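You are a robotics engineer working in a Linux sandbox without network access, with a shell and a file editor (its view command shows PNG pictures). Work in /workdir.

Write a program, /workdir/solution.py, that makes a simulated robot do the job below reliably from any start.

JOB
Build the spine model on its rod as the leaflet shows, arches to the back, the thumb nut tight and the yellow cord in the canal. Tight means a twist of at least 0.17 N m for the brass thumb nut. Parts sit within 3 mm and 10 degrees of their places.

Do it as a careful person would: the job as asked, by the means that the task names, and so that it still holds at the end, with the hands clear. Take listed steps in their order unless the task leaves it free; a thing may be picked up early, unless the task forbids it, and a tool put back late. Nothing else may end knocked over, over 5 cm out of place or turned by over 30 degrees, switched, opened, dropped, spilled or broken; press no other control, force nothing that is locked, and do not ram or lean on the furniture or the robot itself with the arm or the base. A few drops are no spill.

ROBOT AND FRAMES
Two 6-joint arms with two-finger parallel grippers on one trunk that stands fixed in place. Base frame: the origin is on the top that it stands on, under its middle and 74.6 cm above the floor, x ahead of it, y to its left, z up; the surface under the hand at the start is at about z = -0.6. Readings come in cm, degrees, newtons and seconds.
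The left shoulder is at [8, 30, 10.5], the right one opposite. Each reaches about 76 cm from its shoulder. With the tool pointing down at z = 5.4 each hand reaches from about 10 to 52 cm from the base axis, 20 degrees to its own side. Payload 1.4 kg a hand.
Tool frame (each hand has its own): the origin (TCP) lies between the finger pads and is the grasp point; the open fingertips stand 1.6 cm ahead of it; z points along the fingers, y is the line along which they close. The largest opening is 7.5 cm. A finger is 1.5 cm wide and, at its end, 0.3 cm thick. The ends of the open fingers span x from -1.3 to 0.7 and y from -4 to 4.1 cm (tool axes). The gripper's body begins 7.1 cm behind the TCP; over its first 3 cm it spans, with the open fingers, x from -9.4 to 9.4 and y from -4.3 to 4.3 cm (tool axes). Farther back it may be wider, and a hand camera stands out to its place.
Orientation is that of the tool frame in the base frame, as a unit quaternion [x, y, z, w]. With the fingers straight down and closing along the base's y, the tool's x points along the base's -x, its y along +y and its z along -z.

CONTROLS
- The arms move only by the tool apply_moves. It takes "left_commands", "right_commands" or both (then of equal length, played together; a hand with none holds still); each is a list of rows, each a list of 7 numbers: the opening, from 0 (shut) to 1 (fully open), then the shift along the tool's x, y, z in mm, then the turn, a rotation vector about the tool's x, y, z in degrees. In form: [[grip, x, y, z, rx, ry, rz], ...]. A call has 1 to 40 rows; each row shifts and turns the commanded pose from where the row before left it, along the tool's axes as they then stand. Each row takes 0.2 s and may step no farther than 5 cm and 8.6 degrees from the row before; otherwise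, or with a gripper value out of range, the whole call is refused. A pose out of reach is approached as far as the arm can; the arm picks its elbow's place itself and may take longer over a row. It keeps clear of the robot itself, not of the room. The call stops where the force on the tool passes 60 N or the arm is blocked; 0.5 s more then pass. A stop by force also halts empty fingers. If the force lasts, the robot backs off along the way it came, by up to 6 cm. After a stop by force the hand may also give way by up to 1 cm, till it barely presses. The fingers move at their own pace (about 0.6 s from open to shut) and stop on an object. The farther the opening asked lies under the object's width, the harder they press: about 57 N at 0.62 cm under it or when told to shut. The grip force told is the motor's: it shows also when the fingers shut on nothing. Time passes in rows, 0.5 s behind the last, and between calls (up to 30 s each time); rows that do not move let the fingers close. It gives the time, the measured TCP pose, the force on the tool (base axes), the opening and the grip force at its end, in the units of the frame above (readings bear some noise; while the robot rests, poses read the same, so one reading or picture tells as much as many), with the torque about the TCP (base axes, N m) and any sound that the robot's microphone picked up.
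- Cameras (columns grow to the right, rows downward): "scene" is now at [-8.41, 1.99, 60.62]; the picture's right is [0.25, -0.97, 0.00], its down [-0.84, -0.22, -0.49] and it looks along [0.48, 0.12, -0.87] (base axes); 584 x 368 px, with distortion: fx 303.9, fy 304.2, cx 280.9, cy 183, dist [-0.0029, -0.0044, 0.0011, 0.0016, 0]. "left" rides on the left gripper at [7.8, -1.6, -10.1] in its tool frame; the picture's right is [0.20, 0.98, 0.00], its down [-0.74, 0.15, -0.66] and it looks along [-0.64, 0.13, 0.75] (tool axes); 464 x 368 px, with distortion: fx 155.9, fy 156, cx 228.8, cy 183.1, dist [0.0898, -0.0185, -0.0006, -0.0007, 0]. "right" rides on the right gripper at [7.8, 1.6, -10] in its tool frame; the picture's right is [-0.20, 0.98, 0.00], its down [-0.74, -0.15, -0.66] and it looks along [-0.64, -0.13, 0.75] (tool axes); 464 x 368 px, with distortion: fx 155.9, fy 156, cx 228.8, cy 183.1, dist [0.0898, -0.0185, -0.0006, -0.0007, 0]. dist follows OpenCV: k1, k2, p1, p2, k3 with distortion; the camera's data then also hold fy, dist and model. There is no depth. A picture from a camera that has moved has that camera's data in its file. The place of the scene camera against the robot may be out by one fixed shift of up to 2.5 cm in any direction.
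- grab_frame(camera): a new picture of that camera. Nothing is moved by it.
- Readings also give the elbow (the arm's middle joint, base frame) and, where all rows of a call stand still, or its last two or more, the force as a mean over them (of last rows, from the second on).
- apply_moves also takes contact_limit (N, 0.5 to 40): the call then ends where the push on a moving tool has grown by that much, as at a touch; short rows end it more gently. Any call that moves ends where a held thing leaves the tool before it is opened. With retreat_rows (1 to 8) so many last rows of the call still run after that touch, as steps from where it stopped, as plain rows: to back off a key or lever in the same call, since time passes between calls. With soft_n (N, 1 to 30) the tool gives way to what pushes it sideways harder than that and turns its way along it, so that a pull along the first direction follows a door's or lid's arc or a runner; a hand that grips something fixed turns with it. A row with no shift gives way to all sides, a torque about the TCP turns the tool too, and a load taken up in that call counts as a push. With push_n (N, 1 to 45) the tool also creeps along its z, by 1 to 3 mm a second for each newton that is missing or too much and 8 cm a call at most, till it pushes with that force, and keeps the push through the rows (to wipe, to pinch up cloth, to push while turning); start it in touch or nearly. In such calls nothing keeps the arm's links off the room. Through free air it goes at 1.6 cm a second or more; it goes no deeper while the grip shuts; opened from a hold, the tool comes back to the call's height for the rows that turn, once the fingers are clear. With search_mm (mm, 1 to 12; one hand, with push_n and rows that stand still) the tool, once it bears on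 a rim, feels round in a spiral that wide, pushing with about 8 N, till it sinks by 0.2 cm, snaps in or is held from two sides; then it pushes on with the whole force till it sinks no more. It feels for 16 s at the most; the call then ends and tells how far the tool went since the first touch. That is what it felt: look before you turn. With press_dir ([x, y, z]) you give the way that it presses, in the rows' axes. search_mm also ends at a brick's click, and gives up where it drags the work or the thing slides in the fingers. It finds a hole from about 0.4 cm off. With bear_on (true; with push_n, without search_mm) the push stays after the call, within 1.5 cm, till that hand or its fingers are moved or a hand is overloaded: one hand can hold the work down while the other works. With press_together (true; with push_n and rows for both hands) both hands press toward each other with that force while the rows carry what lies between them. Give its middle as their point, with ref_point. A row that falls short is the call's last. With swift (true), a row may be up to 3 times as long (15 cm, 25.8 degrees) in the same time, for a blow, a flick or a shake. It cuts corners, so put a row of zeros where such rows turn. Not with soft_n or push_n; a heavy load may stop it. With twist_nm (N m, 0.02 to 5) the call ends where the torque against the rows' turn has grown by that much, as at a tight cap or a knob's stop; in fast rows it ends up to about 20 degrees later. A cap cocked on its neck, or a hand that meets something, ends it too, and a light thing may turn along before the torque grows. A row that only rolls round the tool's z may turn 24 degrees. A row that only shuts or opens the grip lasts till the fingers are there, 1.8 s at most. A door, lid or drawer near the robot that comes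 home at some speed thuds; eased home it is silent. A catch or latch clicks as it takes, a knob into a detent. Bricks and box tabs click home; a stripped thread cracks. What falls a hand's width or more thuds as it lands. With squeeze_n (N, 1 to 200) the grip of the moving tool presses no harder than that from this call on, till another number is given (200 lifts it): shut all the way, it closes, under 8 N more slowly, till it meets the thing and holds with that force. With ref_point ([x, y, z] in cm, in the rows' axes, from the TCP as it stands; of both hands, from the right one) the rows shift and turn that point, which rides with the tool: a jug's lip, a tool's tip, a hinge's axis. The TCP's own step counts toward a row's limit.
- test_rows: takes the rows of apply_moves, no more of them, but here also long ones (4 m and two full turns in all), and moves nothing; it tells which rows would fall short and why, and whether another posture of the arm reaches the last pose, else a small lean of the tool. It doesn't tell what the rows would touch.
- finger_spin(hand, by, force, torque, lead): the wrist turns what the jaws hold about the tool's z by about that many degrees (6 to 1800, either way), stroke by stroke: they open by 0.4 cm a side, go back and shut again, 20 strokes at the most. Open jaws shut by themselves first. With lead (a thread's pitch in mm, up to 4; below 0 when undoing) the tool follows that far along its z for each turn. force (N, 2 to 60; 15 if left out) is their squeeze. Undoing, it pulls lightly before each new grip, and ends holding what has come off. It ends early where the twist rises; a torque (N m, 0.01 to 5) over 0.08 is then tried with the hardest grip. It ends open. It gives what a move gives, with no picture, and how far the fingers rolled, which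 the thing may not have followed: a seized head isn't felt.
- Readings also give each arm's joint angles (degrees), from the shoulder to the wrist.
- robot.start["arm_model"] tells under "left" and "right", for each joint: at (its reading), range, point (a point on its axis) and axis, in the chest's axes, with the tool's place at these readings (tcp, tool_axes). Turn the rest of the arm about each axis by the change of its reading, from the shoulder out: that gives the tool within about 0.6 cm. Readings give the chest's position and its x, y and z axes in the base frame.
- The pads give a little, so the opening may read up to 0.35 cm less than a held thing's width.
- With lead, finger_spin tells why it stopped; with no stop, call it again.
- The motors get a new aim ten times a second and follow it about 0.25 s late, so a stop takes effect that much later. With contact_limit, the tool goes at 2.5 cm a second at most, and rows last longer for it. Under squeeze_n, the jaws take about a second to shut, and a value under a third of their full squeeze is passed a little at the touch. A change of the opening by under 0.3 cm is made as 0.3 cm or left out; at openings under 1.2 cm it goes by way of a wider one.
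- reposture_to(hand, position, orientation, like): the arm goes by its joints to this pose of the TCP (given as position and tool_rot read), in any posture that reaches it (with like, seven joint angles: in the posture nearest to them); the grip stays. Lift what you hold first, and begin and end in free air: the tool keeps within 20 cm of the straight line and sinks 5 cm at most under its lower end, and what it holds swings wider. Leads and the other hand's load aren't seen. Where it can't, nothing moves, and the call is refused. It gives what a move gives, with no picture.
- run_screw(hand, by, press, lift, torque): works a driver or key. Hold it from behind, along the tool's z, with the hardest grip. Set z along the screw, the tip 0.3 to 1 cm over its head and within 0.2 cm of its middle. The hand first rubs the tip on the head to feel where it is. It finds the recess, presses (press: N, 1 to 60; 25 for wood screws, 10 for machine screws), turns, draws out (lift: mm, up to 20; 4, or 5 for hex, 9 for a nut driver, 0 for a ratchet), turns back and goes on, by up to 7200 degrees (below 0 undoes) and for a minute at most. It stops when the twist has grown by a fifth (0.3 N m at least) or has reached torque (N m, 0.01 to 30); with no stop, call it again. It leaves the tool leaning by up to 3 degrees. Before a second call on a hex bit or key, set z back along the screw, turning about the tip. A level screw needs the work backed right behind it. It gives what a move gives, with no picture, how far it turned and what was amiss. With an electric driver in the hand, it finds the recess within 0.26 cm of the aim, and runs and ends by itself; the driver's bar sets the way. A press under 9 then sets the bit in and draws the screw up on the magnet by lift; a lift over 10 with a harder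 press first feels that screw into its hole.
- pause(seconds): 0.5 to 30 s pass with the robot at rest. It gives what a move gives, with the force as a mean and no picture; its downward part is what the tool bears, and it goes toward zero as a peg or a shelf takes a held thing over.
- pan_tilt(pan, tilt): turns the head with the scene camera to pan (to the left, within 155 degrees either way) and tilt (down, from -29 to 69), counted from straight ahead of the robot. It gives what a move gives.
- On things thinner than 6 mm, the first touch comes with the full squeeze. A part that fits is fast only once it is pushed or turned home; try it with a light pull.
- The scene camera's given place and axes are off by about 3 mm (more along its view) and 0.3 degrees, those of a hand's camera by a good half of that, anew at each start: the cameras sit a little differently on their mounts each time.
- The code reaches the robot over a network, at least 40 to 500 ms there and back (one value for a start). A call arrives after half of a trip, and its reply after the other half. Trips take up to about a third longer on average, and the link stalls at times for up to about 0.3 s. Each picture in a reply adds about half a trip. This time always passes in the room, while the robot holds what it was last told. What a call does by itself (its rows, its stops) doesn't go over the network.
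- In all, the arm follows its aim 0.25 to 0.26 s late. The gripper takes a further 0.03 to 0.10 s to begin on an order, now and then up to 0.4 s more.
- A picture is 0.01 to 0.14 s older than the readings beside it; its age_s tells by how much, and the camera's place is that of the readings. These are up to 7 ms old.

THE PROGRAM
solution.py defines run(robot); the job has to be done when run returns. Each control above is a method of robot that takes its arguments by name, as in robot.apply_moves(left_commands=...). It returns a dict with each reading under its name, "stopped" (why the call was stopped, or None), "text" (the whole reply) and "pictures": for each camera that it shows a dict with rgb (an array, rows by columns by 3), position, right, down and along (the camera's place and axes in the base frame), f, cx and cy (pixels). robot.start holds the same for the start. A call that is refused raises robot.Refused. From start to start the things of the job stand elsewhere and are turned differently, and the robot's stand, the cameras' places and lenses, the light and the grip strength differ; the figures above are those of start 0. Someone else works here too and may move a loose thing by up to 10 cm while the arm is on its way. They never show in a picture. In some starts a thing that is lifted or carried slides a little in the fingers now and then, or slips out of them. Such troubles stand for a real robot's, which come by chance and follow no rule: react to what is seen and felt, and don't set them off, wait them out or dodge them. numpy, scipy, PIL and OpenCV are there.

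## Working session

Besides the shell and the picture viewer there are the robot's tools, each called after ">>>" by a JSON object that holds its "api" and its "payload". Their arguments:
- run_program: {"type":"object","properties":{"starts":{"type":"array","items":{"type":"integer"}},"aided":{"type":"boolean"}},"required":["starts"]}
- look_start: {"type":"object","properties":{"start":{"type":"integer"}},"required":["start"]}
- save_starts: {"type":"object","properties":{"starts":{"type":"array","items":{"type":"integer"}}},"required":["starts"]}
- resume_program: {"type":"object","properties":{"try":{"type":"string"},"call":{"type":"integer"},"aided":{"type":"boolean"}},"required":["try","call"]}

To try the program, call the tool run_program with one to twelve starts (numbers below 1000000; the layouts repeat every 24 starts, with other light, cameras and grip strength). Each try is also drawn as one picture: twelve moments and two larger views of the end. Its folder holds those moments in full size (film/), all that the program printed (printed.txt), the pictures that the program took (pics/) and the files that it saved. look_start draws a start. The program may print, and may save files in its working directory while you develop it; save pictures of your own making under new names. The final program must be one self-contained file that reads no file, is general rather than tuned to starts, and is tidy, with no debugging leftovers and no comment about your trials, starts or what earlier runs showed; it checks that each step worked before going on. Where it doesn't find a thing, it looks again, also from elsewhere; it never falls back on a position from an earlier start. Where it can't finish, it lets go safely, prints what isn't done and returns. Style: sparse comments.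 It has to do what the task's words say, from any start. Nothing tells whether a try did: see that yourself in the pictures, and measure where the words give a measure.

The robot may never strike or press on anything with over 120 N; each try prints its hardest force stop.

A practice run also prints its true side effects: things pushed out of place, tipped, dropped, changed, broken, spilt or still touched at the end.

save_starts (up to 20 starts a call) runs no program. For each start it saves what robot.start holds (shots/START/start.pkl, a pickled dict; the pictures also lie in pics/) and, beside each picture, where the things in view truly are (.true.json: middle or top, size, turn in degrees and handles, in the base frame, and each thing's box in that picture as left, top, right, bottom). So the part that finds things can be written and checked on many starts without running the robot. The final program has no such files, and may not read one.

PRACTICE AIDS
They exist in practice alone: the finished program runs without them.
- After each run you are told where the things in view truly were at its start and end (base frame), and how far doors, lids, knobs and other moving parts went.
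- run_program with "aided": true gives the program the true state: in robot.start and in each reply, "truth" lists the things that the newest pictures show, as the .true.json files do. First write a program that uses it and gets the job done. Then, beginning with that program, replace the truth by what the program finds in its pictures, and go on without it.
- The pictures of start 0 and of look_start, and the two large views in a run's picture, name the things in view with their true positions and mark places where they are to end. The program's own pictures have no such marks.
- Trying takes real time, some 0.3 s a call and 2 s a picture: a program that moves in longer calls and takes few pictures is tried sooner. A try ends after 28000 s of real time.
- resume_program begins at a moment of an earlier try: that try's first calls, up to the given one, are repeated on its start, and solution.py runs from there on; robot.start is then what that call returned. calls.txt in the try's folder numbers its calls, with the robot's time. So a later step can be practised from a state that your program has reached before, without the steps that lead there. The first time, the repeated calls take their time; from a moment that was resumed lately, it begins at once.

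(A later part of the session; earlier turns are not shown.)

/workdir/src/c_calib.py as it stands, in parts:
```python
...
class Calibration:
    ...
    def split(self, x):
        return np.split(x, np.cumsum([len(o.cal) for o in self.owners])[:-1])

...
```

>>> {"api": "run_program", "payload": {"starts": [207,208,209,210,211,212,213,214,215,216,217,218]}}

```text
start 207: the program ran to its end; ended at 1116 s after 612 calls; force stops 0; side effects: none; picture: runs/055_start207/film.png
truly, at the start (base frame, cm): spinal disc middle [53.7, -31.6, -0.4], turned 20.0 degrees; red tipped vertebra middle [39.8, 16.0, 0.4], turned -76.0 degrees; spinal disc middle [36.8, -55.5, -0.4], turned 14.0 degrees; orange tipped vertebra middle [20.0, -3.8, 0.4], turned -41.0 degrees; spinal disc middle [25.7, -30.1, -0.4], turned -159.0 degrees; yellow tipped vertebra middle [19.7, 33.7, 0.4], turned 55.0 degrees; spinal disc middle [55.1, -14.3, -0.4], turned -39.0 degrees; green tipped vertebra middle [41.4, 4.1, 0.4], turned 86.0 degrees; spinal disc middle [24.1, -58.0, -0.4], turned 2.0 degrees; blue tipped vertebra middle [36.7, 31.0, 0.4], turned -69.0 degrees; spinal disc middle [49.0, -23.8, -0.4], turned 29.0 degrees; purple tipped vertebra middle [25.6, 14.2, 0.3], turned 160.0 degrees; black collar middle [38.9, -32.0, -0.4], turned 72.0 degrees; spinal cord model middle [59.6, -50.3, 0.0], turned -169.0 degrees; brass thumb nut middle [28.7, -47.4, -0.1], turned 85.0 degrees; leaflet middle [59.7, 15.7, 12.4], turned -81.0 degrees
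truly, at the end (base frame, cm): spinal disc middle [36.4, -12.2, 11.8], turned 97.0 degrees; red tipped vertebra middle [39.0, -11.9, 6.8], turned -84.0 degrees; spinal disc middle [36.4, -12.2, 18.2], turned 98.0 degrees; orange tipped vertebra middle [39.0, -11.9, 10.1], turned -83.0 degrees; spinal disc middle [36.3, -12.2, 15.0], turned -83.0 degrees; yellow tipped vertebra middle [39.1, -11.9, 13.4], turned -83.0 degrees; green tipped vertebra middle [39.1, -12.0, 16.6], turned -84.0 degrees; spinal disc middle [36.4, -12.2, 21.3], turned 97.0 degrees; blue tipped vertebra middle [39.1, -11.9, 19.8], turned -82.0 degrees; spinal disc middle [36.4, -12.2, 8.5], turned -84.0 degrees; purple tipped vertebra middle [39.2, -11.9, 22.9], turned -84.0 degrees; black collar middle [36.3, -12.3, 24.4], turned 83.0 degrees; spinal cord model middle [39.1, -12.2, 21.2], turned 109.0 degrees; brass thumb nut middle [36.4, -12.2, 25.5], turned 130.0 degrees
The model is built.

start 208: the program ran to its end; ended at 1236 s after 662 calls; force stops 0; side effects: none; picture: runs/055_start208/film.png
truly, at the start (base frame, cm): spinal disc middle [20.0, 2.8, -0.5], turned -116.0 degrees; red tipped vertebra middle [36.2, 46.2, 0.4], turned -72.0 degrees; spinal disc middle [23.0, -5.3, -0.5], turned -133.0 degrees; spinal disc middle [48.3, 0.5, -0.5], turned -13.0 degrees; yellow tipped vertebra middle [30.6, 64.1, 0.4], turned -7.0 degrees; spinal disc middle [34.7, -5.4, -0.5], turned -75.0 degrees; green tipped vertebra middle [38.8, 32.6, 0.4], turned -70.0 degrees; spinal disc middle [25.6, -19.3, -0.5], turned -31.0 degrees; blue tipped vertebra middle [42.1, 60.1, 0.3], turned 163.0 degrees; spinal disc middle [49.5, 15.0, -0.5], turned 8.0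 degrees; purple tipped vertebra middle [10.8, 54.6, 0.3], turned 14.0 degrees; black collar middle [24.1, -12.5, -0.4], turned -151.0 degrees; spinal cord model middle [23.6, -6.8, 0.4], turned -128.0 degrees; brass thumb nut middle [15.0, -11.2, -0.2], turned 20.0 degrees; cord holder middle [40.0, -23.4, 3.0], turned -93.0 degrees; spine stand middle [33.6, 15.9, 12.8], turned -93.0 degrees
truly, at the end (base frame, cm): spinal disc middle [32.2, 15.8, 15.0], turned -92.0 degrees; red tipped vertebra middle [34.9, 15.7, 6.8], turned -92.0 degrees; spinal disc middle [32.1, 15.8, 18.2], turned -90.0 degrees; orange tipped vertebra middle [34.9, 15.8, 10.1], turned -91.0 degrees; spinal disc middle [32.2, 15.8, 8.4], turned 89.0 degrees; yellow tipped vertebra middle [34.9, 15.8, 13.4], turned -91.0 degrees; spinal disc middle [32.1, 15.8, 11.7], turned -92.0 degrees; green tipped vertebra middle [34.9, 15.8, 16.6], turned -91.0 degrees; spinal disc middle [32.2, 15.8, 21.3], turned 89.0 degrees; blue tipped vertebra middle [34.9, 15.8, 19.8], turned -90.0 degrees; purple tipped vertebra middle [35.0, 15.9, 22.8], turned -88.0 degrees; black collar middle [32.1, 15.9, 24.3], turned -68.0 degrees; spinal cord model middle [35.1, 15.8, 21.1], turned 34.0 degrees; brass thumb nut middle [32.1, 15.8, 25.5], turned 84.0 degrees
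The model is built.

start 209: the program ran to its end; ended at 366 s after 205 calls; force stops 0; side effects: none; picture: runs/055_start209/film.png
truly, at the start (base frame, cm): spinal disc middle [35.8, -1.7, 0.0], turned -106.0 degrees; red tipped vertebra middle [43.1, 50.8, 0.8], turned 84.0 degrees; spinal disc middle [24.9, -34.8, 0.0], turned 37.0 degrees; orange tipped vertebra middle [23.3, 27.9, 0.8], turned -21.0 degrees; spinal disc middle [50.8, 2.3, 0.0], turned -147.0 degrees; yellow tipped vertebra middle [31.1, 63.6, 0.8], turned -9.0 degrees; spinal disc middle [31.7, -16.5, 0.0], turned -102.0 degrees; green tipped vertebra middle [19.6, 16.6, 0.8], turned 88.0 degrees; spinal disc middle [56.2, -4.6, 0.0], turned 160.0 degrees; blue tipped vertebra middle [45.1, 62.8, 0.8], turned 94.0 degrees; spinal disc middle [20.8, -18.9, 0.0], turned -44.0 degrees; purple tipped vertebra middle [32.7, 40.3, 0.7], turned -17.0 degrees; black collar middle [7.1, -6.2, 0.0], turned 131.0 degrees; spinal cord model middle [43.7, -31.0, 0.4], turned 83.0 degrees; brass thumb nut middle [26.6, -28.7, 0.3], turned 20.0 degrees; cord holder middle [41.6, -24.3, 3.5], turned -96.0 degrees
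truly, at the end (base frame, cm): spinal disc middle [36.5, 15.6, 8.9], turned -97.0 degrees; red tipped vertebra middle [39.2, 15.2, 7.2], turned -98.0 degrees; spinal disc middle [24.9, -34.8, 0.0], turned 37.0 degrees; orange tipped vertebra middle [39.2, 15.2, 10.5], turned -96.0 degrees; spinal disc middle [36.5, 15.6, 5.6], turned -96.0 degrees; yellow tipped vertebra middle [31.1, 63.6, 0.8], turned -9.0 degrees; spinal disc middle [31.7, -16.5, 0.0], turned -102.0 degrees; green tipped vertebra middle [19.6, 16.6, 0.8], turned 88.0 degrees; spinal disc middle [56.2, -4.6, 0.0], turned 160.0 degrees; blue tipped vertebra middle [45.1, 62.8, 0.8], turned 94.0 degrees; spinal disc middle [20.8, -18.9, 0.0], turned -44.0 degrees; purple tipped vertebra middle [32.7, 40.3, 0.7], turned -17.0 degrees; black collar middle [7.1, -6.2, 0.0], turned 131.0 degrees; spinal cord model middle [43.7, -31.0, 0.4], turned 83.0 degrees; brass thumb nut middle [26.6, -28.7, 0.3], turned 20.0 degrees
Trouble: the left arm stopped: fell short
Trouble: the orange is not in sight
Trouble: the orange is not in sight
Trouble: the orange is not in sight
Trouble: the orange is not in sight
Trouble: the orange is not in sight
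Not done: mounting the orange, mounting the disc, mounting the yellow, mounting the disc, mounting the green, mounting the disc, mounting the blue, mounting the disc, mounting the purple, mounting the collar, mounting the nut, tightening the nut, laying the cord.

start 210: the program ran to its end; ended at 1375 s after 778 calls; force stops 0; side effects: none; picture: runs/055_start210/film.png
truly, at the start (base frame, cm): spinal disc middle [29.4, -59.7, 0.3], turned 86.0 degrees; red tipped vertebra middle [39.1, 12.8, 1.1], turned -107.0 degrees; spinal disc middle [28.6, -38.2, 0.3], turned -70.0 degrees; orange tipped vertebra middle [20.1, -16.0, 1.1], turned 171.0 degrees; spinal disc middle [48.4, -31.1, 0.3], turned 46.0 degrees; yellow tipped vertebra middle [23.1, 29.9, 1.1], turned 73.0 degrees; spinal disc middle [34.1, 0.4, 0.3], turned -95.0 degrees; green tipped vertebra middle [43.3, -3.7, 1.1], turned -20.0 degrees; spinal disc middle [19.7, -67.1, 0.3], turned -25.0 degrees; blue tipped vertebra middle [34.7, 31.0, 1.1], turned -1.0 degrees; spinal disc middle [48.9, -39.5, 0.3], turned -98.0 degrees; purple tipped vertebra middle [17.2, 11.8, 1.0], turned -161.0 degrees; spinal cord model middle [19.9, -66.1, 1.1], turned -95.0 degrees; brass thumb nut middle [21.4, -52.6, 0.6], turned -88.0 degrees; spine stand middle [36.4, -18.7, 13.5], turned -94.0 degrees; cord holder middle [42.1, -58.2, 3.8], turned -94.0 degrees
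truly, at the end (base frame, cm): spinal disc middle [35.0, -18.5, 18.9], turned 86.0 degrees; red tipped vertebra middle [37.6, -18.6, 7.5], turned -93.0 degrees; spinal disc middle [34.9, -18.5, 15.7], turned -92.0 degrees; orange tipped vertebra middle [37.7, -18.7, 10.8], turned -93.0 degrees; yellow tipped vertebra middle [37.7, -18.6, 14.1], turned -93.0 degrees; spinal disc middle [34.9, -18.5, 12.4], turned -92.0 degrees; green tipped vertebra middle [37.7, -18.5, 17.3], turned -92.0 degrees; spinal disc middle [35.0, -18.5, 22.0], turned 87.0 degrees; blue tipped vertebra middle [37.7, -18.7, 20.5], turned -93.0 degrees; spinal disc middle [35.0, -18.5, 9.1], turned -92.0 degrees; purple tipped vertebra middle [37.8, -18.6, 23.5], turned -93.0 degrees; black collar middle [34.9, -18.5, 25.0], turned 159.0 degrees; spinal cord model middle [37.8, -18.8, 21.8], turned 93.0 degrees; brass thumb nut middle [35.0, -18.5, 26.2], turned -166.0 degrees
The model is built.

start 211: the program ran to its end; ended at 1538 s after 818 calls; force stops 0; side effects: none; picture: runs/055_start211/film.png
truly, at the start (base frame, cm): spinal disc middle [37.0, -10.4, 0.3], turned -87.0 degrees; red tipped vertebra middle [18.4, 20.2, 1.1], turned 136.0 degrees; spinal disc middle [17.6, -16.7, 0.3], turned 173.0 degrees; orange tipped vertebra middle [21.4, 54.7, 1.1], turned 43.0 degrees; spinal disc middle [27.6, -16.0, 0.3], turned -34.0 degrees; yellow tipped vertebra middle [34.4, 47.8, 1.1], turned 74.0 degrees; spinal disc middle [52.3, 8.1, 0.3], turned -63.0 degrees; green tipped vertebra middle [41.2, 35.5, 1.1], turned 89.0 degrees; spinal disc middle [30.6, -27.0, 0.3], turned -111.0 degrees; blue tipped vertebra middle [39.9, 63.8, 1.1], turned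 89.0 degrees; spinal disc middle [53.6, -5.3, 0.3], turned -166.0 degrees; purple tipped vertebra middle [19.9, 33.4, 1.0], turned -57.0 degrees; black collar middle [45.4, -14.1, 0.3], turned 144.0 degrees; spinal cord model middle [24.5, -16.3, 0.7], turned 17.0 degrees; brass thumb nut middle [43.7, -2.8, 0.6], turned -167.0 degrees; cord holder middle [40.6, -25.7, 3.8], turned -96.0 degrees
truly, at the end (base frame, cm): spinal disc middle [35.4, 14.0, 12.4], turned 83.0 degrees; red tipped vertebra middle [38.0, 13.8, 7.5], turned -97.0 degrees; spinal disc middle [35.4, 14.0, 18.8], turned -98.0 degrees; orange tipped vertebra middle [38.1, 13.7, 10.8], turned -98.0 degrees; spinal disc middle [35.4, 14.1, 15.6], turned 82.0 degrees; yellow tipped vertebra middle [38.1, 13.7, 14.0], turned -98.0 degrees; spinal disc middle [35.4, 14.1, 5.8], turned 83.0 degrees; green tipped vertebra middle [38.1, 13.6, 17.2], turned -99.0 degrees; spinal disc middle [35.4, 14.1, 22.0], turned 81.0 degrees; blue tipped vertebra middle [38.2, 13.6, 20.4], turned -99.0 degrees; spinal disc middle [35.4, 14.0, 9.1], turned -97.0 degrees; purple tipped vertebra middle [38.2, 13.6, 23.5], turned -99.0 degrees; black collar middle [35.3, 14.1, 25.0], turned -171.0 degrees; spinal cord model middle [38.2, 13.8, 21.8], turned 129.0 degrees; brass thumb nut middle [35.4, 14.0, 26.1], turned -54.0 degrees
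The model is built.

start 212: the program ran to its end; ended at 1339 s after 707 calls; force stops 0; side effects: none; picture: runs/055_start212/film.png
truly, at the start (base frame, cm): spinal disc middle [33.7, -39.2, -0.5], turned 153.0 degrees; red tipped vertebra middle [31.7, 18.4, 0.3], turned -47.0 degrees; spinal disc middle [56.8, -24.7, -0.5], turned 162.0 degrees; orange tipped vertebra middle [25.7, 2.0, 0.3], turned -163.0 degrees; spinal disc middle [11.6, -19.2, -0.5], turned -88.0 degrees; yellow tipped vertebra middle [7.3, 12.1, 0.3], turned -78.0 degrees; spinal disc middle [21.2, -8.6, -0.5], turned -89.0 degrees; green tipped vertebra middle [39.3, 6.6, 0.3], turned -58.0 degrees; spinal disc middle [31.0, -27.2, -0.5], turned -27.0 degrees; blue tipped vertebra middle [22.8, 34.0, 0.3], turned 66.0 degrees; spinal disc middle [37.8, -65.0, -0.5], turned 87.0 degrees; purple tipped vertebra middle [9.7, -2.1, 0.2], turned -173.0 degrees; black collar middle [23.0, -19.4, -0.5], turned -32.0 degrees; spinal cord model middle [32.5, -44.5, -0.1], turned 157.0 degrees; brass thumb nut middle [41.7, -40.9, -0.2], turned 51.0 degrees; spine stand middle [35.6, -12.0, 12.7], turned -80.0 degrees
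truly, at the end (base frame, cm): spinal disc middle [34.4, -12.2, 14.8], turned 97.0 degrees; red tipped vertebra middle [37.1, -11.7, 6.7], turned -81.0 degrees; orange tipped vertebra middle [37.1, -11.8, 10.0], turned -82.0 degrees; spinal disc middle [34.4, -12.2, 18.0], turned -83.0 degrees; yellow tipped vertebra middle [37.1, -11.8, 13.3], turned -82.0 degrees; spinal disc middle [34.4, -12.2, 11.6], turned -83.0 degrees; green tipped vertebra middle [37.2, -11.9, 16.5], turned -83.0 degrees; spinal disc middle [34.4, -12.2, 8.3], turned -81.0 degrees; blue tipped vertebra middle [37.2, -11.9, 19.6], turned -83.0 degrees; spinal disc middle [34.4, -12.2, 21.2], turned 97.0 degrees; purple tipped vertebra middle [37.2, -11.9, 22.7], turned -84.0 degrees; black collar middle [34.4, -12.1, 24.2], turned -95.0 degrees; spinal cord model middle [37.1, -11.7, 21.0], turned 91.0 degrees; brass thumb nut middle [34.4, -12.2, 25.4], turned -177.0 degrees
Trouble: the left arm stopped: stopped in row 5 (left hand): the held thing left the tool; the commanded pose is now the measured one
The model is built.

start 213: the program ran to its end; ended at 1313 s after 748 calls; force stops 0; side effects: none; picture: runs/055_start213/film.png
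truly, at the start (base frame, cm): spinal disc middle [36.8, -6.6, 0.0], turned -92.0 degrees; red tipped vertebra middle [42.1, 54.2, 0.8], turned -47.0 degrees; spinal disc middle [14.6, -8.4, 0.0], turned 141.0 degrees; orange tipped vertebra middle [28.6, 36.1, 0.8], turned 0.0 degrees; spinal disc middle [30.5, -20.2, 0.0], turned 0.0 degrees; yellow tipped vertebra middle [24.6, 64.0, 0.8], turned -27.0 degrees; spinal disc middle [26.1, 6.2, 0.0], turned 134.0 degrees; green tipped vertebra middle [41.7, 37.9, 0.8], turned -48.0 degrees; spinal disc middle [9.0, 5.5, 0.0], turned -123.0 degrees; blue tipped vertebra middle [37.6, 71.3, 0.8], turned -5.0 degrees; spinal disc middle [21.1, -24.8, 0.0], turned -178.0 degrees; purple tipped vertebra middle [21.6, 50.4, 0.7], turned 82.0 degrees; black collar middle [23.3, 19.0, 0.0], turned 93.0 degrees; spinal cord model middle [52.6, -3.5, 0.4], turned -121.0 degrees; brass thumb nut middle [44.9, 5.7, 0.3], turned 122.0 degrees; spine stand middle [35.4, 20.1, 13.2], turned -90.0 degrees
truly, at the end (base frame, cm): spinal disc middle [34.2, 20.1, 8.8], turned -92.0 degrees; red tipped vertebra middle [36.9, 20.0, 7.2], turned -91.0 degrees; spinal disc middle [34.2, 20.1, 15.3], turned -93.0 degrees; orange tipped vertebra middle [36.9, 20.0, 10.5], turned -91.0 degrees; spinal disc middle [34.2, 20.0, 18.5], turned 87.0 degrees; yellow tipped vertebra middle [37.0, 20.0, 13.7], turned -91.0 degrees; green tipped vertebra middle [37.0, 19.9, 16.9], turned -94.0 degrees; spinal disc middle [34.2, 20.0, 12.1], turned -92.0 degrees; blue tipped vertebra middle [37.0, 19.8, 20.1], turned -95.0 degrees; spinal disc middle [34.2, 20.1, 21.7], turned -94.0 degrees; purple tipped vertebra middle [37.0, 19.8, 23.2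], turned -95.0 degrees; black collar middle [34.2, 20.1, 24.7], turned 77.0 degrees; spinal cord model middle [37.0, 20.1, 21.5], turned 98.0 degrees; brass thumb nut middle [34.2, 20.1, 25.8], turned -123.0 degrees
The model is built.

start 214: the program ran to its end; ended at 1518 s after 683 calls; force stops 0; side effects: none; picture: runs/055_start214/film.png
truly, at the start (base frame, cm): spinal disc middle [29.4, -7.1, 0.2], turned 71.0 degrees; red tipped vertebra middle [38.3, 27.8, 1.0], turned -159.0 degrees; spinal disc middle [40.9, -23.3, 0.2], turned 98.0 degrees; orange tipped vertebra middle [22.0, 10.0, 1.0], turned 59.0 degrees; spinal disc middle [13.8, -0.7, 0.2], turned -37.0 degrees; yellow tipped vertebra middle [47.2, 58.2, 1.0], turned 158.0 degrees; spinal disc middle [24.3, -14.5, 0.2], turned 117.0 degrees; green tipped vertebra middle [20.6, 26.9, 1.0], turned -127.0 degrees; spinal disc middle [13.9, -24.5, 0.2], turned -102.0 degrees; blue tipped vertebra middle [45.0, 46.0, 1.0], turned 62.0 degrees; spinal disc middle [22.5, -32.7, 0.2], turned 54.0 degrees; purple tipped vertebra middle [21.6, 47.0, 0.9], turned -142.0 degrees; black collar middle [5.5, -8.5, 0.2], turned -130.0 degrees; spinal cord model middle [40.1, -13.6, 0.6], turned 59.0 degrees; brass thumb nut middle [49.4, -9.3, 0.5], turned -100.0 degrees; cord holder middle [33.3, -19.1, 3.7], turned -96.0 degrees
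truly, at the end (base frame, cm): red tipped vertebra middle [38.9, 9.1, 7.4], turned -103.0 degrees; spinal disc middle [36.3, 9.7, 12.3], turned -105.0 degrees; orange tipped vertebra middle [38.9, 9.0, 10.7], turned -105.0 degrees; spinal disc middle [36.2, 9.7, 15.6], turned 76.0 degrees; yellow tipped vertebra middle [38.9, 9.0, 14.0], turned -104.0 degrees; green tipped vertebra middle [38.9, 9.1, 17.2], turned -104.0 degrees; spinal disc middle [11.7, -26.0, 0.2], turned -161.0 degrees; blue tipped vertebra middle [38.9, 9.0, 20.3], turned -104.0 degrees; spinal disc middle [36.2, 9.7, 18.7], turned -103.0 degrees; purple tipped vertebra middle [21.6, 47.0, 0.9], turned -142.0 degrees; black collar middle [5.5, -8.5, 0.2], turned -130.0 degrees; spinal cord model middle [40.1, -13.6, 0.6], turned 59.0 degrees; brass thumb nut middle [49.4, -9.3, 0.5], turned -100.0 degrees
Trouble: the fingers missed the disc
Trouble: no way to take the disc
Trouble: no way to take the disc
Trouble: no way to take the disc
Trouble: no way to take the disc
Trouble: no way to take the disc
Trouble: no way to take the disc
Not done: mounting the disc, mounting the purple, mounting the collar, mounting the nut, tightening the nut, laying the cord.

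start 215: the program ran to its end; ended at 1222 s after 692 calls; force stops 0; side effects: none; picture: runs/055_start215/film.png
truly, at the start (base frame, cm): spinal disc middle [34.2, -3.8, -0.1], turned 39.0 degrees; red tipped vertebra middle [43.8, 39.5, 0.8], turned -32.0 degrees; spinal disc middle [51.9, -7.6, -0.1], turned -19.0 degrees; orange tipped vertebra middle [20.8, 59.8, 0.8], turned 64.0 degrees; spinal disc middle [23.3, -15.1, -0.1], turned 144.0 degrees; yellow tipped vertebra middle [32.9, 54.7, 0.8], turned -85.0 degrees; spinal disc middle [38.7, -11.1, -0.1], turned -6.0 degrees; green tipped vertebra middle [19.2, 18.8, 0.7], turned 49.0 degrees; spinal disc middle [42.1, -5.1, -0.1], turned 12.0 degrees; blue tipped vertebra middle [48.9, 54.0, 0.7], turned 90.0 degrees; spinal disc middle [51.2, 12.3, -0.1], turned 127.0 degrees; black collar middle [42.6, -16.9, 0.0], turned 159.0 degrees; spinal cord model middle [30.3, -15.6, 0.3], turned -56.0 degrees; brass thumb nut middle [27.4, -1.2, 0.2], turned 42.0 degrees; cord holder middle [38.5, -25.4, 3.4], turned -97.0 degrees; spine stand middle [35.3, 14.3, 13.2], turned -97.0 degrees
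truly, at the end (base frame, cm): spinal disc middle [34.0, 14.5, 12.1], turned 84.0 degrees; red tipped vertebra middle [36.7, 14.1, 7.2], turned -98.0 degrees; spinal disc middle [34.0, 14.5, 15.4], turned 84.0 degrees; orange tipped vertebra middle [36.7, 14.1, 10.5], turned -98.0 degrees; spinal disc middle [34.0, 14.5, 21.7], turned -97.0 degrees; yellow tipped vertebra middle [36.7, 14.1, 13.8], turned -97.0 degrees; spinal disc middle [34.0, 14.5, 18.6], turned 83.0 degrees; green tipped vertebra middle [36.8, 14.1, 17.0], turned -97.0 degrees; blue tipped vertebra middle [36.8, 14.2, 20.1], turned -96.0 degrees; purple tipped vertebra middle [36.8, 14.2, 23.2], turned -97.0 degrees; black collar middle [34.0, 14.5, 24.7], turned -163.0 degrees; spinal cord model middle [36.7, 14.3, 21.5], turned 96.0 degrees; brass thumb nut middle [34.0, 14.5, 25.9], turned 76.0 degrees
Trouble: the fingers missed the disc
The model is built.

start 216: the program ran to its end; ended at 1170 s after 714 calls; force stops 0; side effects: none; picture: runs/055_start216/film.png
truly, at the start (base frame, cm): spinal disc middle [20.5, 6.4, -0.2], turned 174.0 degrees; red tipped vertebra middle [49.5, 34.4, 0.7], turned -99.0 degrees; spinal disc middle [49.1, -5.6, -0.2], turned -106.0 degrees; orange tipped vertebra middle [35.1, 53.5, 0.7], turned 113.0 degrees; spinal disc middle [7.3, -9.5, -0.2], turned -15.0 degrees; yellow tipped vertebra middle [50.2, 50.3, 0.7], turned 163.0 degrees; spinal disc middle [21.1, -4.6, -0.2], turned -164.0 degrees; green tipped vertebra middle [19.6, 24.2, 0.6], turned 169.0 degrees; spinal disc middle [38.6, -13.0, -0.2], turned -90.0 degrees; blue tipped vertebra middle [28.3, 40.0, 0.6], turned 29.0 degrees; spinal disc middle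 [59.0, -17.0, -0.2], turned 144.0 degrees; purple tipped vertebra middle [33.2, 25.8, 0.5], turned 73.0 degrees; black collar middle [30.4, -28.0, -0.1], turned 123.0 degrees; spinal cord model middle [10.7, -12.1, 0.2], turned -6.0 degrees; brass thumb nut middle [41.4, -19.5, 0.1], turned 130.0 degrees; cord holder middle [39.2, -29.1, 3.3], turned -102.0 degrees
truly, at the end (base frame, cm): spinal disc middle [37.7, 11.1, 12.0], turned -101.0 degrees; red tipped vertebra middle [40.3, 10.5, 7.1], turned -103.0 degrees; spinal disc middle [37.7, 11.1, 5.4], turned -102.0 degrees; orange tipped vertebra middle [40.3, 10.5, 10.4], turned -102.0 degrees; spinal disc middle [37.7, 11.1, 21.6], turned -102.0 degrees; yellow tipped vertebra middle [40.4, 10.7, 13.7], turned -99.0 degrees; spinal disc middle [37.7, 11.1, 18.4], turned -100.0 degrees; green tipped vertebra middle [40.5, 10.6, 16.9], turned -100.0 degrees; spinal disc middle [37.7, 11.1, 8.7], turned -102.0 degrees; blue tipped vertebra middle [40.5, 10.6, 20.0], turned -100.0 degrees; spinal disc middle [37.7, 11.1, 15.3], turned -101.0 degrees; purple tipped vertebra middle [40.5, 10.5, 23.1], turned -102.0 degrees; black collar middle [37.7, 11.2, 24.6], turned -127.0 degrees; spinal cord model middle [40.6, 10.5, 21.4], turned 87.0 degrees; brass thumb nut middle [37.7, 11.1, 25.8], turned 166.0 degrees
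The model is built.

start 217: the program ran to its end; ended at 1385 s after 776 calls; force stops 0; side effects: none; picture: runs/055_start217/film.png
truly, at the start (base frame, cm): spinal disc middle [52.7, -10.1, -0.5], turned 99.0 degrees; red tipped vertebra middle [39.9, 24.0, 0.3], turned -81.0 degrees; spinal disc middle [25.5, -21.4, -0.5], turned -128.0 degrees; orange tipped vertebra middle [17.3, -1.0, 0.3], turned -101.0 degrees; spinal disc middle [46.0, -27.2, -0.5], turned -111.0 degrees; yellow tipped vertebra middle [29.5, 42.5, 0.3], turned 102.0 degrees; spinal disc middle [51.6, -19.6, -0.5], turned 35.0 degrees; green tipped vertebra middle [41.4, 11.8, 0.3], turned 47.0 degrees; spinal disc middle [13.4, -20.1, -0.5], turned 13.0 degrees; blue tipped vertebra middle [12.7, 16.9, 0.3], turned -145.0 degrees; spinal disc middle [55.2, -26.0, -0.5], turned 176.0 degrees; purple tipped vertebra middle [25.3, 14.5, 0.2], turned -57.0 degrees; black collar middle [31.3, -39.3, -0.5], turned 46.0 degrees; spinal cord model middle [46.5, -36.0, -0.1], turned 113.0 degrees; brass thumb nut middle [37.1, -34.7, -0.2], turned 160.0 degrees; leaflet middle [59.2, 24.3, 12.3], turned -77.0 degrees
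truly, at the end (base frame, cm): red tipped vertebra middle [40.9, -6.3, 6.7], turned -79.0 degrees; spinal disc middle [38.2, -6.8, 18.0], turned -82.0 degrees; orange tipped vertebra middle [40.9, -6.4, 10.0], turned -80.0 degrees; spinal disc middle [38.3, -6.8, 11.6], turned -81.0 degrees; yellow tipped vertebra middle [41.0, -6.3, 13.2], turned -78.0 degrees; spinal disc middle [38.3, -6.9, 8.3], turned -79.0 degrees; green tipped vertebra middle [41.0, -6.4, 16.4], turned -81.0 degrees; spinal disc middle [38.2, -6.8, 21.2], turned 97.0 degrees; blue tipped vertebra middle [41.0, -6.4, 19.6], turned -80.0 degrees; spinal disc middle [38.3, -6.9, 14.8], turned 99.0 degrees; purple tipped vertebra middle [41.0, -6.3, 22.7], turned -81.0 degrees; black collar middle [38.2, -6.8, 24.2], turned 71.0 degrees; spinal cord model middle [41.2, -6.4, 21.0], turned 112.0 degrees; brass thumb nut middle [38.3, -6.8, 25.3], turned -63.0 degrees
The model is built.

start 218: the program ran to its end; ended at 1427 s after 819 calls; force stops 0; side effects: none; picture: runs/055_start218/film.png
truly, at the start (base frame, cm): spinal disc middle [44.4, -10.3, -0.4], turned 6.0 degrees; red tipped vertebra middle [35.8, 12.0, 0.4], turned -106.0 degrees; spinal disc middle [54.2, -19.7, -0.4], turned -131.0 degrees; orange tipped vertebra middle [11.2, -10.1, 0.4], turned 12.0 degrees; spinal disc middle [8.7, -49.5, -0.4], turned -73.0 degrees; yellow tipped vertebra middle [20.5, 34.0, 0.4], turned -102.0 degrees; spinal disc middle [20.4, -2.9, -0.4], turned -98.0 degrees; green tipped vertebra middle [20.5, 6.9, 0.4], turned -8.0 degrees; spinal disc middle [58.7, -48.3, -0.4], turned -45.0 degrees; blue tipped vertebra middle [33.5, 27.8, 0.4], turned -26.0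 degrees; spinal disc middle [30.0, -53.1, -0.4], turned 143.0 degrees; purple tipped vertebra middle [17.7, 19.3, 0.3], turned 46.0 degrees; black collar middle [35.8, -27.5, -0.4], turned -124.0 degrees; spinal cord model middle [23.3, -42.0, 0.0], turned -105.0 degrees; brass thumb nut middle [49.0, -30.0, -0.1], turned -79.0 degrees; leaflet middle [54.7, 16.8, 12.4], turned -86.0 degrees
truly, at the end (base frame, cm): spinal disc middle [31.0, -9.9, 5.1], turned -87.0 degrees; red tipped vertebra middle [33.7, -9.8, 6.8], turned -89.0 degrees; orange tipped vertebra middle [33.7, -9.8, 10.1], turned -89.0 degrees; spinal disc middle [31.0, -9.9, 21.3], turned -90.0 degrees; yellow tipped vertebra middle [33.8, -9.8, 13.4], turned -90.0 degrees; spinal disc middle [31.0, -9.9, 11.7], turned 90.0 degrees; green tipped vertebra middle [33.8, -9.9, 16.6], turned -89.0 degrees; spinal disc middle [31.0, -9.9, 14.9], turned 92.0 degrees; blue tipped vertebra middle [33.8, -9.8, 19.7], turned -88.0 degrees; spinal disc middle [31.0, -9.9, 18.1], turned -89.0 degrees; purple tipped vertebra middle [33.8, -9.8, 22.8], turned -88.0 degrees; black collar middle [30.9, -9.9, 24.3], turned -125.0 degrees; spinal cord model middle [33.7, -10.1, 21.1], turned 88.0 degrees; brass thumb nut middle [31.0, -9.9, 25.5], turned 59.0 degrees
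Trouble: the right arm stopped: stopped in row 4 (right hand): the held thing left the tool; the commanded pose is now the measured one
Trouble: the fingers missed the purple
The model is built.
```

```bash
cd /workdir; ls runs/055_start209; head -c 1500 runs/055_start209/calls.txt; echo; tail -32 runs/055_start209/calls.txt | cut -c1-220
```

```text
calls.txt
film
film.png
pics
printed.txt
solution.py
1 0.8 s reposture_to
2 5.4 s apply_moves
3 6.2 s reposture_to
4 10.8 s apply_moves
5 12.3 s pan_tilt
6 12.4 s grab_frame
7 14.4 s pan_tilt
8 14.5 s grab_frame
9 16.1 s pan_tilt
10 16.2 s grab_frame
11 49.3 s apply_moves
12 49.4 s grab_frame
13 52.9 s apply_moves
14 53.0 s grab_frame
15 55.7 s apply_moves
16 55.8 s grab_frame
17 58.9 s apply_moves
18 59.0 s grab_frame
19 61.6 s apply_moves
20 61.7 s grab_frame
21 63.8 s apply_moves
22 63.9 s grab_frame
23 66.2 s apply_moves
24 66.2 s grab_frame
25 70.8 s apply_moves
26 73.8 s apply_moves
27 74.0 s grab_frame
28 75.7 s apply_moves
29 75.8 s grab_frame
30 80.8 s apply_moves
31 80.9 s grab_frame
32 83.8 s apply_moves
33 83.9 s grab_frame
34 86.1 s apply_moves
35 86.4 s grab_frame
36 92.1 s apply_moves
37 92.2 s grab_frame
38 94.3 s apply_moves
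39 94.4 s grab_frame
40 98.0 s apply_moves
41 98.1 s grab_frame
42 111.5 s apply_moves
43 111.6 s grab_frame
44 112.8 s apply_moves
45 112.9 s grab_frame
46 115.8 s apply_moves
47 115.9 s grab_frame
48 117.4 s apply_moves
49 117.5 s grab_frame
50 118.9 s apply_moves
51 119.0 s grab_frame
52 129.0 s grab_frame
53 131.3 s reposture_to
54 133.9 s apply_moves
55 137.8 s apply_moves
56 137.9 s grab_frame
57 139.8 s apply_moves
58 141.0 s apply_moves
59 142.0 s apply_moves
60 143.2 s apply_moves
61 144.6 s apply_moves
62 146.8 s apply_moves
63 148.1 s apply_moves
64 149.1 s apply_moves
65 150.1 s apply_moves
66 151.5 s apply_moves
67 151.6 s grab_frame
68 153.0 s reposture_to
69 156.9 s apply_mov
174 331.6 s apply_moves
175 333.1 s apply_moves
176 334.4 s apply_moves
177 335.9 s apply_moves
178 337.3 s apply_moves
179 338.7 s apply_moves
180 340.7 s apply_moves
181 342.1 s apply_moves
182 344.1 s apply_moves
183 346.1 s apply_moves
184 347.3 s apply_moves
185 349.2 s apply_moves
186 350.0 s reposture_to
187 351.0 s apply_moves
188 351.8 s reposture_to
189 353.2 s apply_moves
190 353.3 s grab_frame
191 354.3 s apply_moves
192 355.1 s reposture_to
193 355.2 s grab_frame
194 356.2 s apply_moves
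195 357.0 s reposture_to
196 357.1 s grab_frame
197 358.1 s apply_moves
198 358.9 s reposture_to
199 359.0 s grab_frame
200 360.0 s apply_moves
201 360.8 s reposture_to
202 360.9 s grab_frame
203 361.9 s apply_moves
204 362.7 s reposture_to
205 365.6 s apply_moves
```

View /workdir/runs/055_start214/film.png

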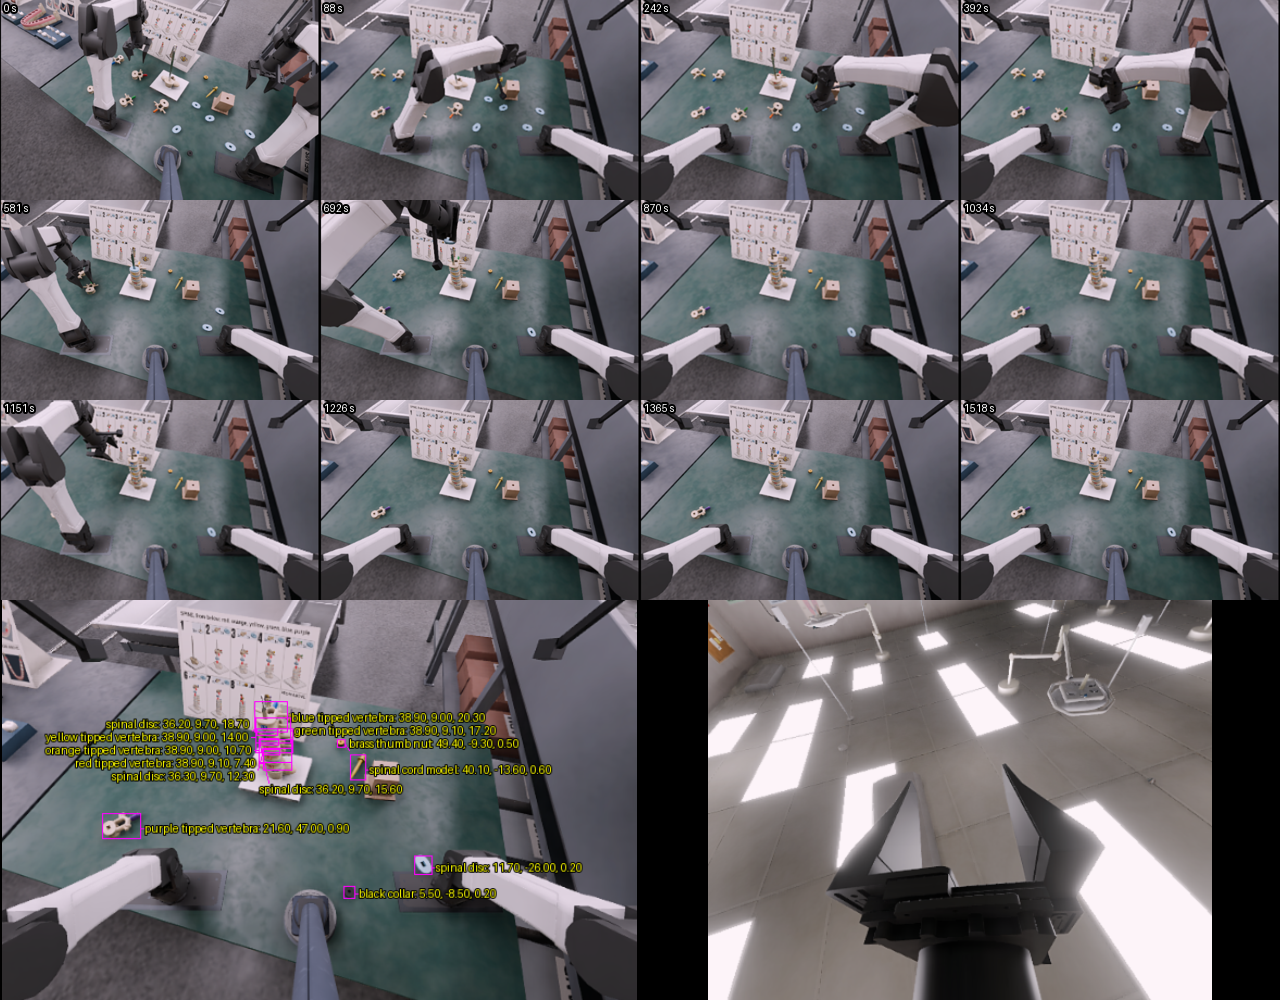

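```bash
cd /workdir && ls runs/055_start214/pics/*.png | wc -l; ls runs/055_start214/pics/*.png | tail -50 | xargs -n1 basename | tr '\n' ' '; awk '$2>780 && $2<900' runs/055_start214/calls.txt | tr '\n' ';' | sed 's/ s / /g;s/apply_moves/mv/g'; cat $(ls runs/055_start214/pics/*.json | tail -1) | head -c 700
```

```text
182
590_left.png 593_right.png 595_right.png 598_left.png 600_left.png 602_left.png 605_right.png 607_right.png 610_left.png 614_scene.png 616_scene.png 618_left.png 620_left.png 623_right.png 626_left.png 629_right.png 632_left.png 635_right.png 638_right.png 640_right.png 643_left.png 645_left.png 647_left.png 650_right.png 653_left.png 655_left.png 657_left.png 660_left.png 661_scene.png 665_scene.png 667_scene.png 669_right.png 672_left.png 674_left.png 677_right.png 680_left.png 683_right.png 685_right.png 687_right.png 689_right.png 693_left.png 696_right.png 698_right.png 700_right.png 703_left.png 706_right.png 709_left.png 712_left.png 715_left.png 716_scene.png 429 783.5 mv;430 783.6 grab_frame;431 787.9 mv;432 792.7 mv;433 792.8 grab_frame;434 797.7 mv;435 801.3 mv;436 801.4 grab_frame;437 808.2 mv;438 808.3 grab_frame;439 814.4 mv;440 818.5 mv;441 818.6 grab_frame;442 823.2 mv;443 826.7 mv;444 826.8 grab_frame;445 831.6 mv;446 831.7 grab_frame;447 837.8 mv;448 837.9 grab_frame;449 843.6 mv;450 843.7 grab_frame;451 848.4 mv;452 851.8 mv;453 851.8 grab_frame;454 855.6 mv;455 858.6 mv;456 858.7 grab_frame;457 861.8 mv;458 865.4 mv;459 865.5 grab_frame;460 869.5 mv;461 874.0 mv;462 874.1 grab_frame;463 879.1 mv;464 884.2 mv;465 884.3 grab_frame;466 889.4 mv;467 893.8 mv;468 893.9 grab_frame;469 898.4 mv;470 898.4 grab_frame;{"position": [-7.79, 0.01, 60.98], "right": [0.0002, -1.0, 0.0], "down": [-0.8477, -0.0001, -0.5304], "along": [0.5304, 0.0001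, -0.8477], "f": 239.1, "cx": 280.9, "cy": 183.0, "fy": 239.3, "dist": [-0.0029, -0.0044, 0.0011, 0.0016, 0], "model": "radial", "age_s": 0.052}
```

```bash
cd /workdir && awk '$2>690 && $2<785' runs/055_start214/calls.txt | tr '\n' ';' | sed 's/ s / /g;s/apply_moves/mv/g'; echo; python3 - <<'E'
import glob,os
d='runs/055_start214'
g=[l.split() for l in open(d+'/calls.txt') if 'grab' in l]
P=sorted(glob.glob(d+'/pics/*.png'))
print(len(g),len(P))
P=P[len(P)-len(g):]
for a,p in zip(g,P):
    if 690<float(a[1])<790:print(a[:2],os.path.basename(p))
E
```

```text
372 691.6 mv;373 691.7 grab_frame;374 693.2 mv;375 694.6 mv;376 696.0 mv;377 697.6 mv;378 698.6 mv;379 700.0 mv;380 701.4 mv;381 703.0 mv;382 704.0 mv;383 705.4 mv;384 707.0 mv;385 708.5 mv;386 709.9 mv;387 711.7 mv;388 712.7 mv;389 714.1 mv;390 714.2 grab_frame;391 716.2 reposture_to;392 720.5 mv;393 720.6 grab_frame;394 723.8 mv;395 725.1 mv;396 726.0 mv;397 727.2 mv;398 728.6 mv;399 733.8 mv;400 735.0 mv;401 736.0 mv;402 736.9 mv;403 738.3 mv;404 738.4 grab_frame;405 739.5 reposture_to;406 746.8 mv;407 746.9 grab_frame;408 751.4 mv;409 752.6 mv;410 753.6 mv;411 754.8 mv;412 756.2 mv;413 759.9 mv;414 760.0 grab_frame;415 761.6 mv;416 763.0 mv;417 764.4 mv;418 766.0 mv;419 767.3 mv;420 768.9 mv;421 769.9 mv;422 771.4 mv;423 771.5 grab_frame;424 774.4 mv;425 775.1 reposture_to;426 775.2 grab_frame;427 778.4 mv;428 778.5 grab_frame;429 783.5 mv;430 783.6 grab_frame;
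179 182
['373', '691.7'] 400_scene.png
['390', '714.2'] 417_scene.png
['393', '720.6'] 420_left.png
['404', '738.4'] 431_scene.png
['407', '746.9'] 434_left.png
['414', '760.0'] 441_scene.png
['423', '771.5'] 450_scene.png
['426', '775.2'] 453_scene.png
['428', '778.5'] 455_scene.png
['430', '783.6'] 457_left.png
```

```bash
cd /workdir && cat > tools/pics.py <<'E'
import glob,os,sys
d=sorted(glob.glob('/workdir/runs/*'+sys.argv[1]))[-1];a0,a1=map(float,sys.argv[2:4])
C=[l.split() for l in open(d+'/calls.txt')];g=[c for c in C if 'grab' in c[3]]
P=sorted(glob.glob(d+'/pics/*.png'),key=lambda f:int(os.path.basename(f).split('_')[0]));P=dict(zip([c[0] for c in g],P[len(P)-len(g):]))
print(' '.join(f"{c[0]}@{float(c[1]):.0f}"+(':'+os.path.basename(P[c[0]])[:-4] if c[0] in P else ':sync' if 'repos' in c[3] else '') for c in C if a0<float(c[1])<a1))
E
python3 tools/pics.py 055_start214 590 695
```

```text
316@591 317@592 318@594 319@595 320@598 321@598:348_scene 322@600 323@601 324@603 325@605 326@606 327@607 328@608 329@608:356_scene 330@611:sync 331@614 332@614:359_left 333@620 334@621 335@622 336@624 337@625 338@626:sync 339@627 340@627:367_scene 341@630:sync 342@636 343@636:370_left 344@637:sync 345@639 346@639:373_left 347@640:374_scene 348@642:sync 349@647 350@651 351@651:378_right 352@654 353@655 354@656 355@657 356@659 357@663 358@665 359@666 360@667 361@668 362@668:389_scene 363@669:sync 364@674 365@679 366@679:393_left 367@684 368@685 369@686 370@687 371@689 372@692 373@692:400_scene 374@693 375@695
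```

```bash
cd /workdir && cat tools/mont.py; P=runs/055_start214/pics; python3 tools/mont.py v/a.png 2 1.4 $P/359_left.png $P/367_scene.png $P/370_left.png $P/373_left.png; cat $P/359_left.json; cat $P/370_left.json
```

```text
import sys, cv2, numpy as np
# usage: mont.py out cols scale files...
out=sys.argv[1]; cols=int(sys.argv[2]); s=float(sys.argv[3]); fs=sys.argv[4:]
ims=[]
for f in fs:
    crop=None
    if ':' in f:
        f,c=f.split(':'); crop=list(map(int,c.split(',')))
    im=cv2.imread(f)
    if "scene" not in f and "pics" in f and not crop: im=im[::-1,::-1].copy()
    if crop: im=im[crop[1]:crop[3],crop[0]:crop[2]]
    im=cv2.resize(im,None,fx=s,fy=s,interpolation=cv2.INTER_CUBIC if s>1 else cv2.INTER_AREA)
    cv2.putText(im,'/'.join(f.split('/')[-3:]).replace('pics/','')[-30:],(2,12),0,0.45,(0,255,255),1)
    ims.append(im)
H=max(i.shape[0] for i in ims);W=max(i.shape[1] for i in ims)
rows=(len(ims)+cols-1)//cols
M=np.zeros((rows*H,cols*W,3),np.uint8)
for k,i in enumerate(ims): M[k//cols*H:k//cols*H+i.shape[0],k%cols*W:k%cols*W+i.shape[1]]=i
cv2.imwrite(out,M)
{"position": [12.51, -13.48, 14.92], "right": [0.39, 0.9182, -0.0692], "down": [0.5383, -0.1664, 0.8262], "along": [0.747, -0.3595, -0.5592], "f": 155.9, "cx": 228.8, "cy": 183.1, "fy": 156.0, "dist": [0.0898, -0.0185, -0.0006, -0.0007, 0], "model": "radial", "age_s": 0.049}{"position": [13.46, -23.65, 21.94], "right": [-0.7815, 0.6231, 0.0319], "down": [0.5789, 0.7052, 0.4093], "along": [0.2325, 0.3384, -0.9119], "f": 155.9, "cx": 228.8, "cy": 183.1, "fy": 156.0, "dist": [0.0898, -0.0185, -0.0006, -0.0007, 0], "model": "radial", "age_s": 0.049}
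```

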